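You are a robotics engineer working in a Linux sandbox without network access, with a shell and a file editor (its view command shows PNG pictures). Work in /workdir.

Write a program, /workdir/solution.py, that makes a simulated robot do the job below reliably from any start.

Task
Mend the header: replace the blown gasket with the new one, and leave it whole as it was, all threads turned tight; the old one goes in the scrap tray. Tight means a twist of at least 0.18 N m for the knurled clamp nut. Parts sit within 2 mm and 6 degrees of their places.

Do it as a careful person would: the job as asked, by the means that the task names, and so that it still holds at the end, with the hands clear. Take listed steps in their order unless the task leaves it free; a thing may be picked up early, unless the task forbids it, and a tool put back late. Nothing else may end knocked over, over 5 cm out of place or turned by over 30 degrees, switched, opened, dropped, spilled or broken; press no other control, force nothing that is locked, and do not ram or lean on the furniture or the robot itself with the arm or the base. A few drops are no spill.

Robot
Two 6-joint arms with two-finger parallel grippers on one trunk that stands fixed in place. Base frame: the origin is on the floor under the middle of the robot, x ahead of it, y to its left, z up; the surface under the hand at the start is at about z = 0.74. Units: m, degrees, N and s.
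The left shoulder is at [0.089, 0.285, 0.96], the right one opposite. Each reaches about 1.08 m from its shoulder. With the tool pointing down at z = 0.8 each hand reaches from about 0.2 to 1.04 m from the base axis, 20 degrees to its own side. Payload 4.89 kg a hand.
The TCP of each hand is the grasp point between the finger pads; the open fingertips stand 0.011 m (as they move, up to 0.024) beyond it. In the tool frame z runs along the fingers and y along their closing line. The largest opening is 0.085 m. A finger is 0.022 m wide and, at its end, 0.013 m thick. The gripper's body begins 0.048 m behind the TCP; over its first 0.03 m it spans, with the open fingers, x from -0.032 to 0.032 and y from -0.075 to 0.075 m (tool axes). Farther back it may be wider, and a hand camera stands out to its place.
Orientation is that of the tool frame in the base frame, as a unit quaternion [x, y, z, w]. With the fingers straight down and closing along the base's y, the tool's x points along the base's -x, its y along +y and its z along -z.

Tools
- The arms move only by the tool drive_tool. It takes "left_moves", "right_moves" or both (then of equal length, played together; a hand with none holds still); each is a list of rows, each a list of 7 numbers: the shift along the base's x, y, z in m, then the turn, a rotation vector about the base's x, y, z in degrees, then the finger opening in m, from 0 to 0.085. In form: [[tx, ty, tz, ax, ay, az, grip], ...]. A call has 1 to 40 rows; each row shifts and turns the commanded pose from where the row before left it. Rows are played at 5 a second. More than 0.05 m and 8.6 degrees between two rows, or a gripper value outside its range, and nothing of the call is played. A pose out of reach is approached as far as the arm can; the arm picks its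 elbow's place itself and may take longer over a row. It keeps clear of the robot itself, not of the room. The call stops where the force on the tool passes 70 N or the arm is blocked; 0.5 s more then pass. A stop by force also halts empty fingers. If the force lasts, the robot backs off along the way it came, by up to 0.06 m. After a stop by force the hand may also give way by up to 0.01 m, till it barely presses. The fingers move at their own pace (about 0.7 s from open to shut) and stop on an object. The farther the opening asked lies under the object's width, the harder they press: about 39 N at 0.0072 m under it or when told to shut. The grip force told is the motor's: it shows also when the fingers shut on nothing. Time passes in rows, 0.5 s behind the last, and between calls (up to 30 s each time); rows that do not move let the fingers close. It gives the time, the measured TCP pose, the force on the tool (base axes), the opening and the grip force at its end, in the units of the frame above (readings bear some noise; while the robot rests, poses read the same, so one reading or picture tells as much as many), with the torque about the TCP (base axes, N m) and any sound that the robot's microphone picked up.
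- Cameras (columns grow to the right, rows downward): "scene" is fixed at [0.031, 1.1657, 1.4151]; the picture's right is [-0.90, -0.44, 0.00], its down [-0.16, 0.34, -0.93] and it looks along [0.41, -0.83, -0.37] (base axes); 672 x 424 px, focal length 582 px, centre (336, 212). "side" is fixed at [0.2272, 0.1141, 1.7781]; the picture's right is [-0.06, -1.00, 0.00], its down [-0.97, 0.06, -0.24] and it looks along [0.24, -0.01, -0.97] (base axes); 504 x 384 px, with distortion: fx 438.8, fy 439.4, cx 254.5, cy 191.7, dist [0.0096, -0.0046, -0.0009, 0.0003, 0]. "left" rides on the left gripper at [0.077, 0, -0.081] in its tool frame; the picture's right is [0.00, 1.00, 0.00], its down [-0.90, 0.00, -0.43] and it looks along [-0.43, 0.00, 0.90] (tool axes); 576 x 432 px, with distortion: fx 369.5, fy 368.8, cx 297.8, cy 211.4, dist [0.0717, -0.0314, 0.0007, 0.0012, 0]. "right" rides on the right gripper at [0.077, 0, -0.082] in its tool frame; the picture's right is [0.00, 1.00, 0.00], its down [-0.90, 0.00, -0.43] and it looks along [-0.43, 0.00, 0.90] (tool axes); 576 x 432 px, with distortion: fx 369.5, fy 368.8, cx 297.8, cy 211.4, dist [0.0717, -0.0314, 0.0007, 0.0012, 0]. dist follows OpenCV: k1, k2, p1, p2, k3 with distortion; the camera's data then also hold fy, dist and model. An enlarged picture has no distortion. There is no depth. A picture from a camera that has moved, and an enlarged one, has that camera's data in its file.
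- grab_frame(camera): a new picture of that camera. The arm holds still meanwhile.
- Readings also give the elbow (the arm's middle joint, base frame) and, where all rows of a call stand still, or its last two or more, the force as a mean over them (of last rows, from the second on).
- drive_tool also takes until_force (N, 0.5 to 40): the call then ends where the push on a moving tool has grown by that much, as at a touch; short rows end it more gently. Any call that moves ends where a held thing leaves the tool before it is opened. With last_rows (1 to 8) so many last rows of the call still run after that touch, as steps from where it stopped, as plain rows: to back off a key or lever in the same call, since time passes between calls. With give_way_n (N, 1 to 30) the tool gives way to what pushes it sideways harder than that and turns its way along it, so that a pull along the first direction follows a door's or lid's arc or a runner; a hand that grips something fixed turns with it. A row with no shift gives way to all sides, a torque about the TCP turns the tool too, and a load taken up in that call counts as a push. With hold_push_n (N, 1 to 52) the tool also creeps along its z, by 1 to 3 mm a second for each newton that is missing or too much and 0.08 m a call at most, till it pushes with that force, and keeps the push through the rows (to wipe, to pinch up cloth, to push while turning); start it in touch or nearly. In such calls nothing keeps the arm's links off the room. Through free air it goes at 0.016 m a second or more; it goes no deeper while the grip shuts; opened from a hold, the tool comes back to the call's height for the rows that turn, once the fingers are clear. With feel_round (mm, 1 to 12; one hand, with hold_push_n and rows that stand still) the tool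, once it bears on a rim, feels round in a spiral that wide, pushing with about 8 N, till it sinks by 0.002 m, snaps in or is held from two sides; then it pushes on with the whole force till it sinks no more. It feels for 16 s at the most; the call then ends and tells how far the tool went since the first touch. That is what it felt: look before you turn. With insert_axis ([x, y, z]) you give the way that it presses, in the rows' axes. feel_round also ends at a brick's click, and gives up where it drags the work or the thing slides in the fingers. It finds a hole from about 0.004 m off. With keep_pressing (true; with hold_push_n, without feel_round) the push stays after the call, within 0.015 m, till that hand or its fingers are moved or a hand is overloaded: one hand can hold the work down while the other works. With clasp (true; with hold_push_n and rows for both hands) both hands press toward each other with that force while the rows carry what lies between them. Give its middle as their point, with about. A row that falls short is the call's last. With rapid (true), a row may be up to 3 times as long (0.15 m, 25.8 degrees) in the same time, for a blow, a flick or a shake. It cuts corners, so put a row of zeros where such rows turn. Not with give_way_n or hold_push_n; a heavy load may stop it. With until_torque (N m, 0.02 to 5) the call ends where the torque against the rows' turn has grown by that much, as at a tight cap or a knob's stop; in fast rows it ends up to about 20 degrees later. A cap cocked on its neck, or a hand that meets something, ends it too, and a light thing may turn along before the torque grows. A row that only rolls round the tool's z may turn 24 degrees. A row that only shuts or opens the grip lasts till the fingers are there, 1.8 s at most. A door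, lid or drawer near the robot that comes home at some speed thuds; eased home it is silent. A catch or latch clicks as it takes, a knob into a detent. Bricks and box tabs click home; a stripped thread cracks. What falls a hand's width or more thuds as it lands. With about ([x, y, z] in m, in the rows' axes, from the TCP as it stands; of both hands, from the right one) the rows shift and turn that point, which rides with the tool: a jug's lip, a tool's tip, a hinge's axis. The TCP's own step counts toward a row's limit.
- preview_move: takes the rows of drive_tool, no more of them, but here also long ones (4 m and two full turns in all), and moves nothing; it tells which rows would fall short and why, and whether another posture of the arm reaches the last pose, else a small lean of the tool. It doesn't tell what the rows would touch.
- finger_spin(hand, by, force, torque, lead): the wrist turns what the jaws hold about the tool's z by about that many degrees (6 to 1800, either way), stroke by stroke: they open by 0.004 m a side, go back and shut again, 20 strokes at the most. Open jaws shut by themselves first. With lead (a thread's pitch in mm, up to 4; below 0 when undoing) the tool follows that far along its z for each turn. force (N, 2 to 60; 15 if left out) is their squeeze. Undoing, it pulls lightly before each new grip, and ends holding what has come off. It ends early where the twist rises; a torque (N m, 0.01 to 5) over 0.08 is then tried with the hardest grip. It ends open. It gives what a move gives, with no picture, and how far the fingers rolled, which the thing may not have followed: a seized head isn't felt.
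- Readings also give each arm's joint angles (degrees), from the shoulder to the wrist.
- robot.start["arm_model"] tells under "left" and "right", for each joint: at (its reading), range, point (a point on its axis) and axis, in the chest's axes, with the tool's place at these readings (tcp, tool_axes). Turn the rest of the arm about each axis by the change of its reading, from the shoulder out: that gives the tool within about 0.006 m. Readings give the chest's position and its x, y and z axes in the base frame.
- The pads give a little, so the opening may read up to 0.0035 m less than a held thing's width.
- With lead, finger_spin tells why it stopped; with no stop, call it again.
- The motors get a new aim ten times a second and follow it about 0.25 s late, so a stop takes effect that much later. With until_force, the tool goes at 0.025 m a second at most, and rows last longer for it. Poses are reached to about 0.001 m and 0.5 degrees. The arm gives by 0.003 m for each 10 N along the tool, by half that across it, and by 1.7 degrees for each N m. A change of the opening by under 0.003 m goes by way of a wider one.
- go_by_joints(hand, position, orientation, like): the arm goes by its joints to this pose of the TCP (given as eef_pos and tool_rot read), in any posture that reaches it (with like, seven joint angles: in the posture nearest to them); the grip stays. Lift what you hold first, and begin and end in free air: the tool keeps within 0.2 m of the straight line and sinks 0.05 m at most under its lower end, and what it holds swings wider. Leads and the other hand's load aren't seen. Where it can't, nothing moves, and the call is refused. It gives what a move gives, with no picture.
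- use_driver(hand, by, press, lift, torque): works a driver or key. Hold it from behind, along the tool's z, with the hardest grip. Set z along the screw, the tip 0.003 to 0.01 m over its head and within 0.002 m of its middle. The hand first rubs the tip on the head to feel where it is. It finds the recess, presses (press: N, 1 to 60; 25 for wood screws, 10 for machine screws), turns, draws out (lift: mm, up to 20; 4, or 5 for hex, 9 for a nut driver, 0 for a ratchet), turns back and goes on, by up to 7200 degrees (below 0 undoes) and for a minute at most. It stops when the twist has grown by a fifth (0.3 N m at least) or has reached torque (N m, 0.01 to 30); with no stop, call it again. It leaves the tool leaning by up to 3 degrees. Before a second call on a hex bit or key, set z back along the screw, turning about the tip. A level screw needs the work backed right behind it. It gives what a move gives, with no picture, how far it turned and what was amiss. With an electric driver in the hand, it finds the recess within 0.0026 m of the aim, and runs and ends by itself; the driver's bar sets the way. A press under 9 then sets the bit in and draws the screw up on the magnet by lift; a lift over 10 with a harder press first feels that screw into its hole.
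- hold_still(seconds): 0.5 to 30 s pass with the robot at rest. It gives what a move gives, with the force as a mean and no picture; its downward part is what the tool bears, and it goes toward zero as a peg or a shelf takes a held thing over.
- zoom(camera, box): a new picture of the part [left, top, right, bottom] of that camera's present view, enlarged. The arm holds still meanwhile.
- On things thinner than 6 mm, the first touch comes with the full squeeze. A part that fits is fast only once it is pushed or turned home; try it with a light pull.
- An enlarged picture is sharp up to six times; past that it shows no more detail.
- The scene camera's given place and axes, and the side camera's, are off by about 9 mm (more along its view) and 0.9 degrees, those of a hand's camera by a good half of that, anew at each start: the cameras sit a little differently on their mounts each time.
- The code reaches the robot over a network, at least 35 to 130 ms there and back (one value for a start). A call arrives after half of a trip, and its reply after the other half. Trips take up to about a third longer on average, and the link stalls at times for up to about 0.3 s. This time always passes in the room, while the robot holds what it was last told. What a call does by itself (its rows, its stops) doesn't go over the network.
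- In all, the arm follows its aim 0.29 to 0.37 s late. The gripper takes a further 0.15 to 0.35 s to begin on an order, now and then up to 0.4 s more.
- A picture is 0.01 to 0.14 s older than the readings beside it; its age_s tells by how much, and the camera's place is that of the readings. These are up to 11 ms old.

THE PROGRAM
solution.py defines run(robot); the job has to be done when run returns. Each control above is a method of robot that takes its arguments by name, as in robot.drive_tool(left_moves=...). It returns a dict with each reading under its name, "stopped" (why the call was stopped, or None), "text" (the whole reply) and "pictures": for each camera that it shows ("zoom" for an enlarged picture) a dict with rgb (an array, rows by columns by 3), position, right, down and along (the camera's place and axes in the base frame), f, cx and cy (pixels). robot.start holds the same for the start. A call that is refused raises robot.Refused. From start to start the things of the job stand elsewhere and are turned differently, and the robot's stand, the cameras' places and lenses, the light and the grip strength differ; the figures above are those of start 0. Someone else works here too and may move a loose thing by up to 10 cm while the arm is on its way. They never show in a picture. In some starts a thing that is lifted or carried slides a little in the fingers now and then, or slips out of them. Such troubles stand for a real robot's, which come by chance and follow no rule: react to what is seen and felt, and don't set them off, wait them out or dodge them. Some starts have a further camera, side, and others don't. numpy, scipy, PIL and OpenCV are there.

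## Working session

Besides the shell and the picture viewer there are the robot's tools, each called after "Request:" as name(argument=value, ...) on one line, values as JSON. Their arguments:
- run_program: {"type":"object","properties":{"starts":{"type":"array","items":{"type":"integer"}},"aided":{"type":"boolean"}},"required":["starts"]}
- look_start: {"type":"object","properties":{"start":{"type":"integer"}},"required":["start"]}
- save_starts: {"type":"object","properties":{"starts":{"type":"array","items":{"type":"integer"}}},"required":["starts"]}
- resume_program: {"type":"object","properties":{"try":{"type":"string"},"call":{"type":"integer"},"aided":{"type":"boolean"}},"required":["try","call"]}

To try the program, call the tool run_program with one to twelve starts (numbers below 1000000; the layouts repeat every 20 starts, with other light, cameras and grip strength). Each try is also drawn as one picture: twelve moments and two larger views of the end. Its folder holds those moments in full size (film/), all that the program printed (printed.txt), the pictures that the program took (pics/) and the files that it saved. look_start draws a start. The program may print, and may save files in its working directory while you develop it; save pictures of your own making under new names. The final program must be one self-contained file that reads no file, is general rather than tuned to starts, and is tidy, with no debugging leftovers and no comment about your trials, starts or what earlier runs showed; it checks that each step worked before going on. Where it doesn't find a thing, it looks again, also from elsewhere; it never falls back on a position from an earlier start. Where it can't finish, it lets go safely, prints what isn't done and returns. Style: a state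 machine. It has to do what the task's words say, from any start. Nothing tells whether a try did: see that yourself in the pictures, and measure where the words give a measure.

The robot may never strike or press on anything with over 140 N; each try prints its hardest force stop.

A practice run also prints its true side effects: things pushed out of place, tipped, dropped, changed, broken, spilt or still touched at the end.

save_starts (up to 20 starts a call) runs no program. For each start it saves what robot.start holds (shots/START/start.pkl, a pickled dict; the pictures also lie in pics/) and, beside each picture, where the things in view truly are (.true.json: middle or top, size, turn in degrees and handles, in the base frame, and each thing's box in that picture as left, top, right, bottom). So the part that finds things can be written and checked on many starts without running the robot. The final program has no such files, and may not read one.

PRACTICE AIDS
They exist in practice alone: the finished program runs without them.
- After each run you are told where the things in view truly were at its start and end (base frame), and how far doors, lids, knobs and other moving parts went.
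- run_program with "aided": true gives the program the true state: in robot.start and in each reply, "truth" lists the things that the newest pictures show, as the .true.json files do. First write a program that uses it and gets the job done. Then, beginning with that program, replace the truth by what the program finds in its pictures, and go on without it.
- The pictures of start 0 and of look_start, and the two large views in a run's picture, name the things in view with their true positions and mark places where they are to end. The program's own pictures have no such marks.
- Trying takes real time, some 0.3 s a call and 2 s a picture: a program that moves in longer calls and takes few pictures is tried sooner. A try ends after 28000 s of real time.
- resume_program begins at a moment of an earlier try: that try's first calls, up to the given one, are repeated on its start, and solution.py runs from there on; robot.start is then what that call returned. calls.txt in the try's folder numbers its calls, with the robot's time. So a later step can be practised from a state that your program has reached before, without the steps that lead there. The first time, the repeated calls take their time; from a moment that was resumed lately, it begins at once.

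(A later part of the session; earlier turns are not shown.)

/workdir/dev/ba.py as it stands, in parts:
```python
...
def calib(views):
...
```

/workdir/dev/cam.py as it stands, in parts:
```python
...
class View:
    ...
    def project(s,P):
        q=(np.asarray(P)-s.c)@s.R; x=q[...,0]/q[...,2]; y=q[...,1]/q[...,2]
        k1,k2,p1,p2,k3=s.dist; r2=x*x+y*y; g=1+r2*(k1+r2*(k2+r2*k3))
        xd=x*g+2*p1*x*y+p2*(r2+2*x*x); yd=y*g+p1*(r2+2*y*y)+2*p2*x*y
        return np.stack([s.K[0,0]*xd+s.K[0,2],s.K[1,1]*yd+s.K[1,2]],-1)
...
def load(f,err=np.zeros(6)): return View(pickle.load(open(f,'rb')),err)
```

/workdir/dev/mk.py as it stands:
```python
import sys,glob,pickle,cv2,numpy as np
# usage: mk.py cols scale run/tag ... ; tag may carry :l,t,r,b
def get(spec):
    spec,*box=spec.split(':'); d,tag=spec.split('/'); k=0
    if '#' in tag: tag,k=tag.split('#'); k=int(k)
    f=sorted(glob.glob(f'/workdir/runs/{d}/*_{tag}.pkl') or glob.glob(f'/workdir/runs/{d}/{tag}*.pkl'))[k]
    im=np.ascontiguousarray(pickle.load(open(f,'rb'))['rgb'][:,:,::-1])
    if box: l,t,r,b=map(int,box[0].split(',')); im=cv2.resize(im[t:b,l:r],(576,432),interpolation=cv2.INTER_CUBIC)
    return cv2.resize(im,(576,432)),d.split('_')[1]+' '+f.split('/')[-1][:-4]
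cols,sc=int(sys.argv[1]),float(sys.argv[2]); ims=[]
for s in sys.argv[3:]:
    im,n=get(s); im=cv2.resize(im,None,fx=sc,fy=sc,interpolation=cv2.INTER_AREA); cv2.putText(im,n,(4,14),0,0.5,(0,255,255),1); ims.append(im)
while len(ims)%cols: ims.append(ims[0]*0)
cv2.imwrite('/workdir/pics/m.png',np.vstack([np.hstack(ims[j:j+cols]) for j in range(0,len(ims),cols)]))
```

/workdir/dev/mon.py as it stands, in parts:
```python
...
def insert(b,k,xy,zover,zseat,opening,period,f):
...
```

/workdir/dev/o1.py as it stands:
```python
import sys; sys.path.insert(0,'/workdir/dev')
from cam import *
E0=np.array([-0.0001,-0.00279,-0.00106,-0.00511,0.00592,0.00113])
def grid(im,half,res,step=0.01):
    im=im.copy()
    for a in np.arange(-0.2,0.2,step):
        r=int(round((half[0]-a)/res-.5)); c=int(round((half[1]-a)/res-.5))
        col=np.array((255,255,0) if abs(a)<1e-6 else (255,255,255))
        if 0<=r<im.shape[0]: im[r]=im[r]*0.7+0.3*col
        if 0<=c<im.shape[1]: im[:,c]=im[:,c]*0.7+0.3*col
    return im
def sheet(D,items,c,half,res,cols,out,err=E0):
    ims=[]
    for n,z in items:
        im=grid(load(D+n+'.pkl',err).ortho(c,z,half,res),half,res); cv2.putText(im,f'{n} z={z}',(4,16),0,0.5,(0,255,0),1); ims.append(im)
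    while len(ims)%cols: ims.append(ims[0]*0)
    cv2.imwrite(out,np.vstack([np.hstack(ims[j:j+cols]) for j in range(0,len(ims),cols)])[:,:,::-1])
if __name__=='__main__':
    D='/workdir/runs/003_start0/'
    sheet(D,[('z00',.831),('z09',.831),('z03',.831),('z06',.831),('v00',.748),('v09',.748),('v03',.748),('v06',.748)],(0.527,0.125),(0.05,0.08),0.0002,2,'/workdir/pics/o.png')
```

View /workdir/pics/m.png

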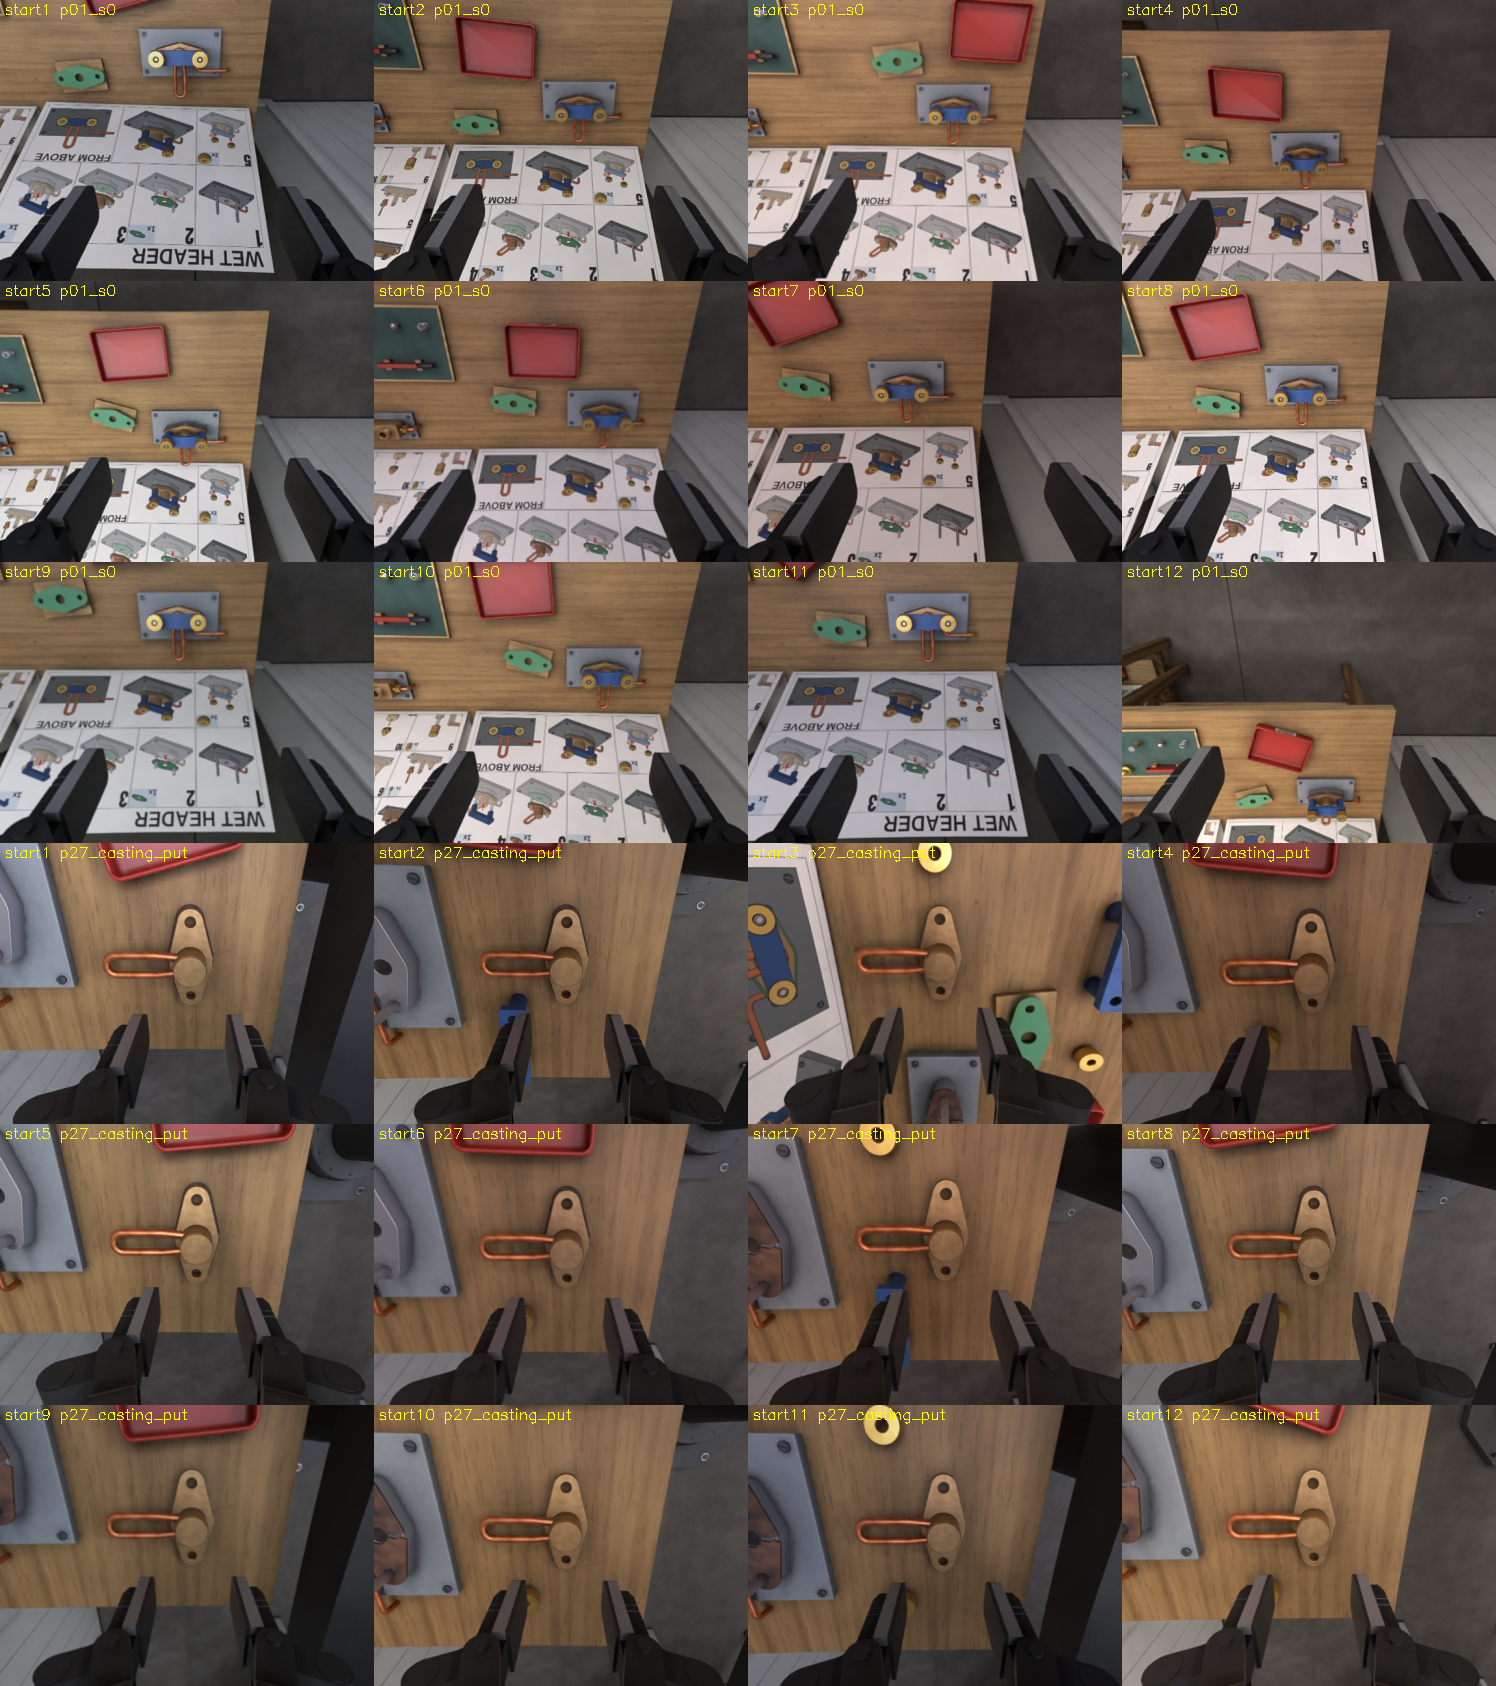

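```bash
cd /workdir; cat > dev/data.py <<'E'
import sys,glob,pickle,os,json; sys.path.insert(0,'/workdir/dev')
import numpy as np, cv2
from scipy.spatial.transform import Rotation as Rot
def files(run,tag): return sorted(glob.glob(f'/workdir/runs/{run}/p*_{tag}.pkl'))
def pk(f): return pickle.load(open(f,'rb'))
def mount(run):
    f=f'/workdir/runs/{run}/mount.json'
    if not os.path.exists(f):
        import ba,cam
        json.dump(list(ba.calib([cam.load(x) for x in files(run,'[sv]?')])),open(f,'w'))
    return np.array(json.load(open(f)))
NAMES={'new':'new gasket','old':'blown gasket','casting':'header casting','yoke':'clamp yoke','nut':'knurled clamp nut','tray':'scrap tray','rest':'gasket rest'}
def truth(p,k): return [t for t in p['truth'] or [] if t['name']==NAMES[k]]
E
python3 - <<'E'
import sys,time; sys.path.insert(0,'dev')
from data import *
for i in range(1,13):
    t=time.time(); mount(f'013_start{i}')
print(time.time()-t)
E
```

```text
4784 2612 mad 0.653 err mm [ 4.44 -0.91  0.71] deg [-0.148 -0.424 -0.137] sd [0.05 0.06 0.08 0.14 0.18 0.13]
4838 2913 mad 0.494 err mm [-1.93 -3.33 -5.17] deg [-1.059  0.57  -0.62 ] sd [0.05 0.06 0.08 0.15 0.15 0.15]
5432 3213 mad 0.505 err mm [ 0.71  2.24 -5.2 ] deg [-0.035 -0.018 -0.064] sd [0.05 0.05 0.07 0.13 0.15 0.14]
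4538 2744 mad 0.493 err mm [ 3.92 -4.48  8.58] deg [ 0.221 -0.395  0.224] sd [0.05 0.05 0.08 0.13 0.16 0.14]
5138 2945 mad 0.546 err mm [-0.44  3.95 -1.52] deg [ 0.216 -0.728 -0.064] sd [0.05 0.05 0.08 0.12 0.14 0.15]
5448 3464 mad 0.415 err mm [ 1.54 -1.47  1.83] deg [-0.003 -0.192 -0.254] sd [0.04 0.05 0.07 0.13 0.13 0.14]
4872 2875 mad 0.497 err mm [-3.84  1.76  8.84] deg [-0.501 -0.069  0.185] sd [0.05 0.05 0.07 0.13 0.14 0.12]
4987 2926 mad 0.504 err mm [-0.2  -0.33 -3.62] deg [-0.337  0.265  0.486] sd [0.04 0.05 0.07 0.14 0.14 0.13]
4867 2958 mad 0.462 err mm [ 0.34 -1.33 -2.67] deg [-0.061  0.096  0.204] sd [0.05 0.06 0.08 0.14 0.16 0.12]
5601 3364 mad 0.446 err mm [ 1.69 -3.18 -2.68] deg [-0.066 -0.059 -0.323] sd [0.05 0.05 0.07 0.13 0.14 0.14]
4822 2866 mad 0.509 err mm [-2.59 -2.29  1.75] deg [0.535 0.389 0.332] sd [0.04 0.05 0.08 0.14 0.14 0.13]
5609 3258 mad 0.549 err mm [2.08 0.64 0.52] deg [ 0.009 -0.157  0.38 ] sd [0.05 0.07 0.11 0.14 0.15 0.14]
5.08185076713562
```

```bash
cd /workdir; cat > dev/o3.py <<'E'
from data import *
import cam
from o1 import grid
def orth(run,tag,k,c,yaw,z,half,res):
    v=cam.load(files(run,tag)[k],mount(run)); n=int(2*half[0]/res); m=int(2*half[1]/res)
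    X,Y=np.meshgrid(half[0]-(np.arange(n)+.5)*res,half[1]-(np.arange(m)+.5)*res,indexing='ij')
    P=Rot.from_euler('z',yaw,degrees=True).apply(np.stack([X,Y,0*X],-1).reshape(-1,3)).reshape(n,m,3)+[c[0],c[1],z]
    uv=v.project(P).astype(np.float32); im=grid(cv2.remap(v.rgb,uv[...,0],uv[...,1],cv2.INTER_CUBIC),half,res)
    cv2.putText(im,f'{tag} z={z}',(4,16),0,0.5,(0,255,0),1); return im
if __name__=='__main__':
    run='013_start10'; ims=[]
    def tr(tag,k,key):
        t=truth(pk(files(run,tag)[k]),key)[0]; c=np.array(t['centre']); print(tag,t['centre'],t['yaw'])
        if key=='casting': c=c-Rot.from_euler('z',t['yaw']+90,degrees=True).apply([0.029,0,0])
        return c,t['yaw']+90
    for tag,k,key,z in (('new_at',0,'new',0.760),('yoke_at',1,'yoke',0.774),('casting_at',1,'casting',0.749),('casting_look',1,'casting',0.749),('old_look',0,'old',0.772),('casting_look',1,'casting',0.773)):
        c,y=tr(tag,k,key); ims.append(orth(run,tag,k,c,y,z,(0.03,0.055),0.00014))
    cv2.imwrite('/workdir/pics/o.png',np.vstack([np.hstack(ims[j:j+2]) for j in range(0,len(ims),2)])[:,:,::-1])
E
cd dev; python3 o3.py
```

```text
new_at [0.51, 0.022, 0.759] -104.0
yoke_at [0.567, -0.07, 0.757] -90.0
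casting_at [0.405, 0.175, 0.756] -90.0
casting_look [0.405, 0.175, 0.756] -90.0
old_look [0.527, 0.175, 0.771] -90.0
casting_look [0.405, 0.175, 0.756] -90.0
```

View /workdir/pics/o.png

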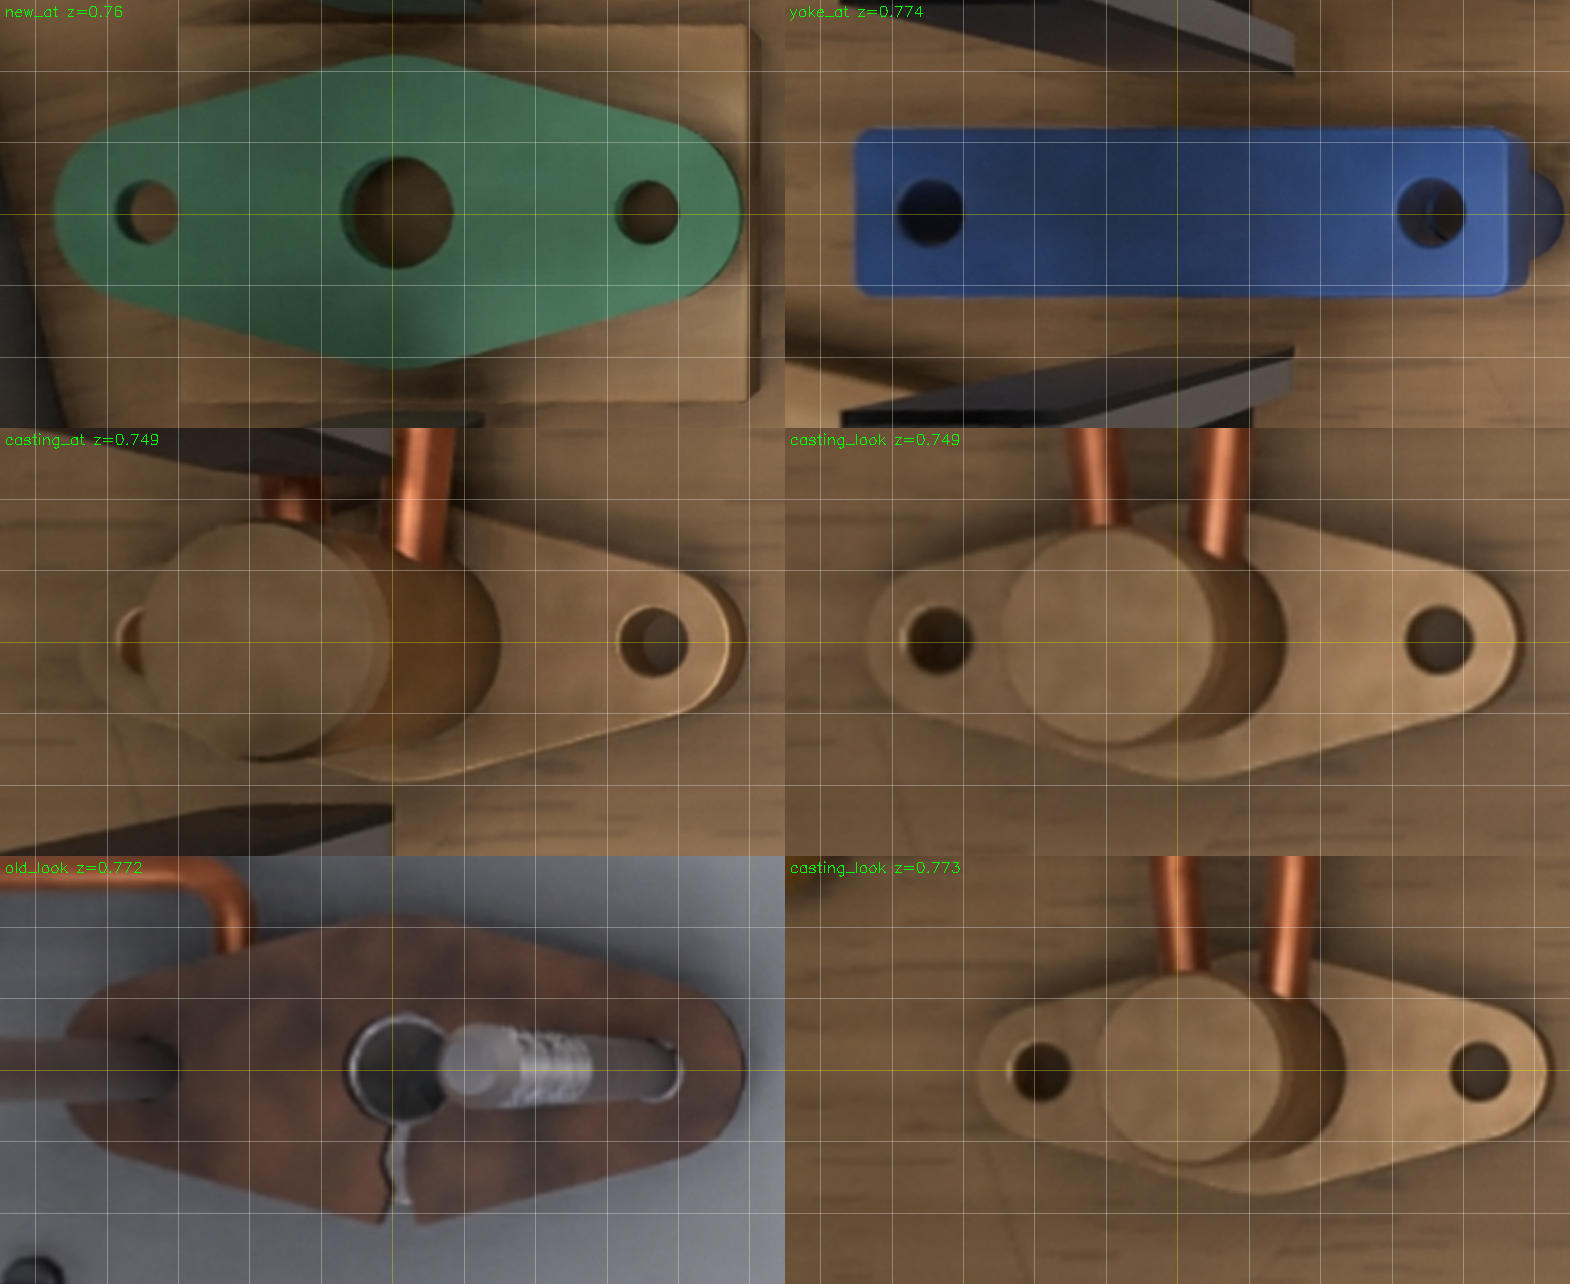

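```bash
cd /workdir/dev; python3 - <<'E'
from o3 import *
run='013_start10'; H=(0.5267,0.1747)
half=(0.055,0.085); res=0.00022
ims=[orth(run,'casting_look',1,(0.405+0.03,0.1745),-90,0.758,half,res),orth(run,'v2',0,H,0,0.750,half,res),orth(run,'v2',0,H,0,0.831,half,res),orth(run,'old_put',0,(0.376,0.004),4,0.762,half,res),orth(run,'old_held',0,H,0,0.750,half,res),orth(run,'casting_put',0,(0.405+0.03,0.1745),-90,0.758,half,res)]
ims[5]=orth(run,'v1',0,H,0,0.750,half,res)
cv2.imwrite('/workdir/pics/o.png',np.vstack([np.hstack(ims[j:j+2]) for j in range(0,len(ims),2)])[:,:,::-1])
E
cd ..; python3 dev/mk.py 2 1.2 013_start10/v1:160,60,440,270 013_start10/end:160,60,440,270 013_start10/nut0_at:200,220,400,370 013_start10/nut0_over:200,220,400,370
```

```text
(no output)
```

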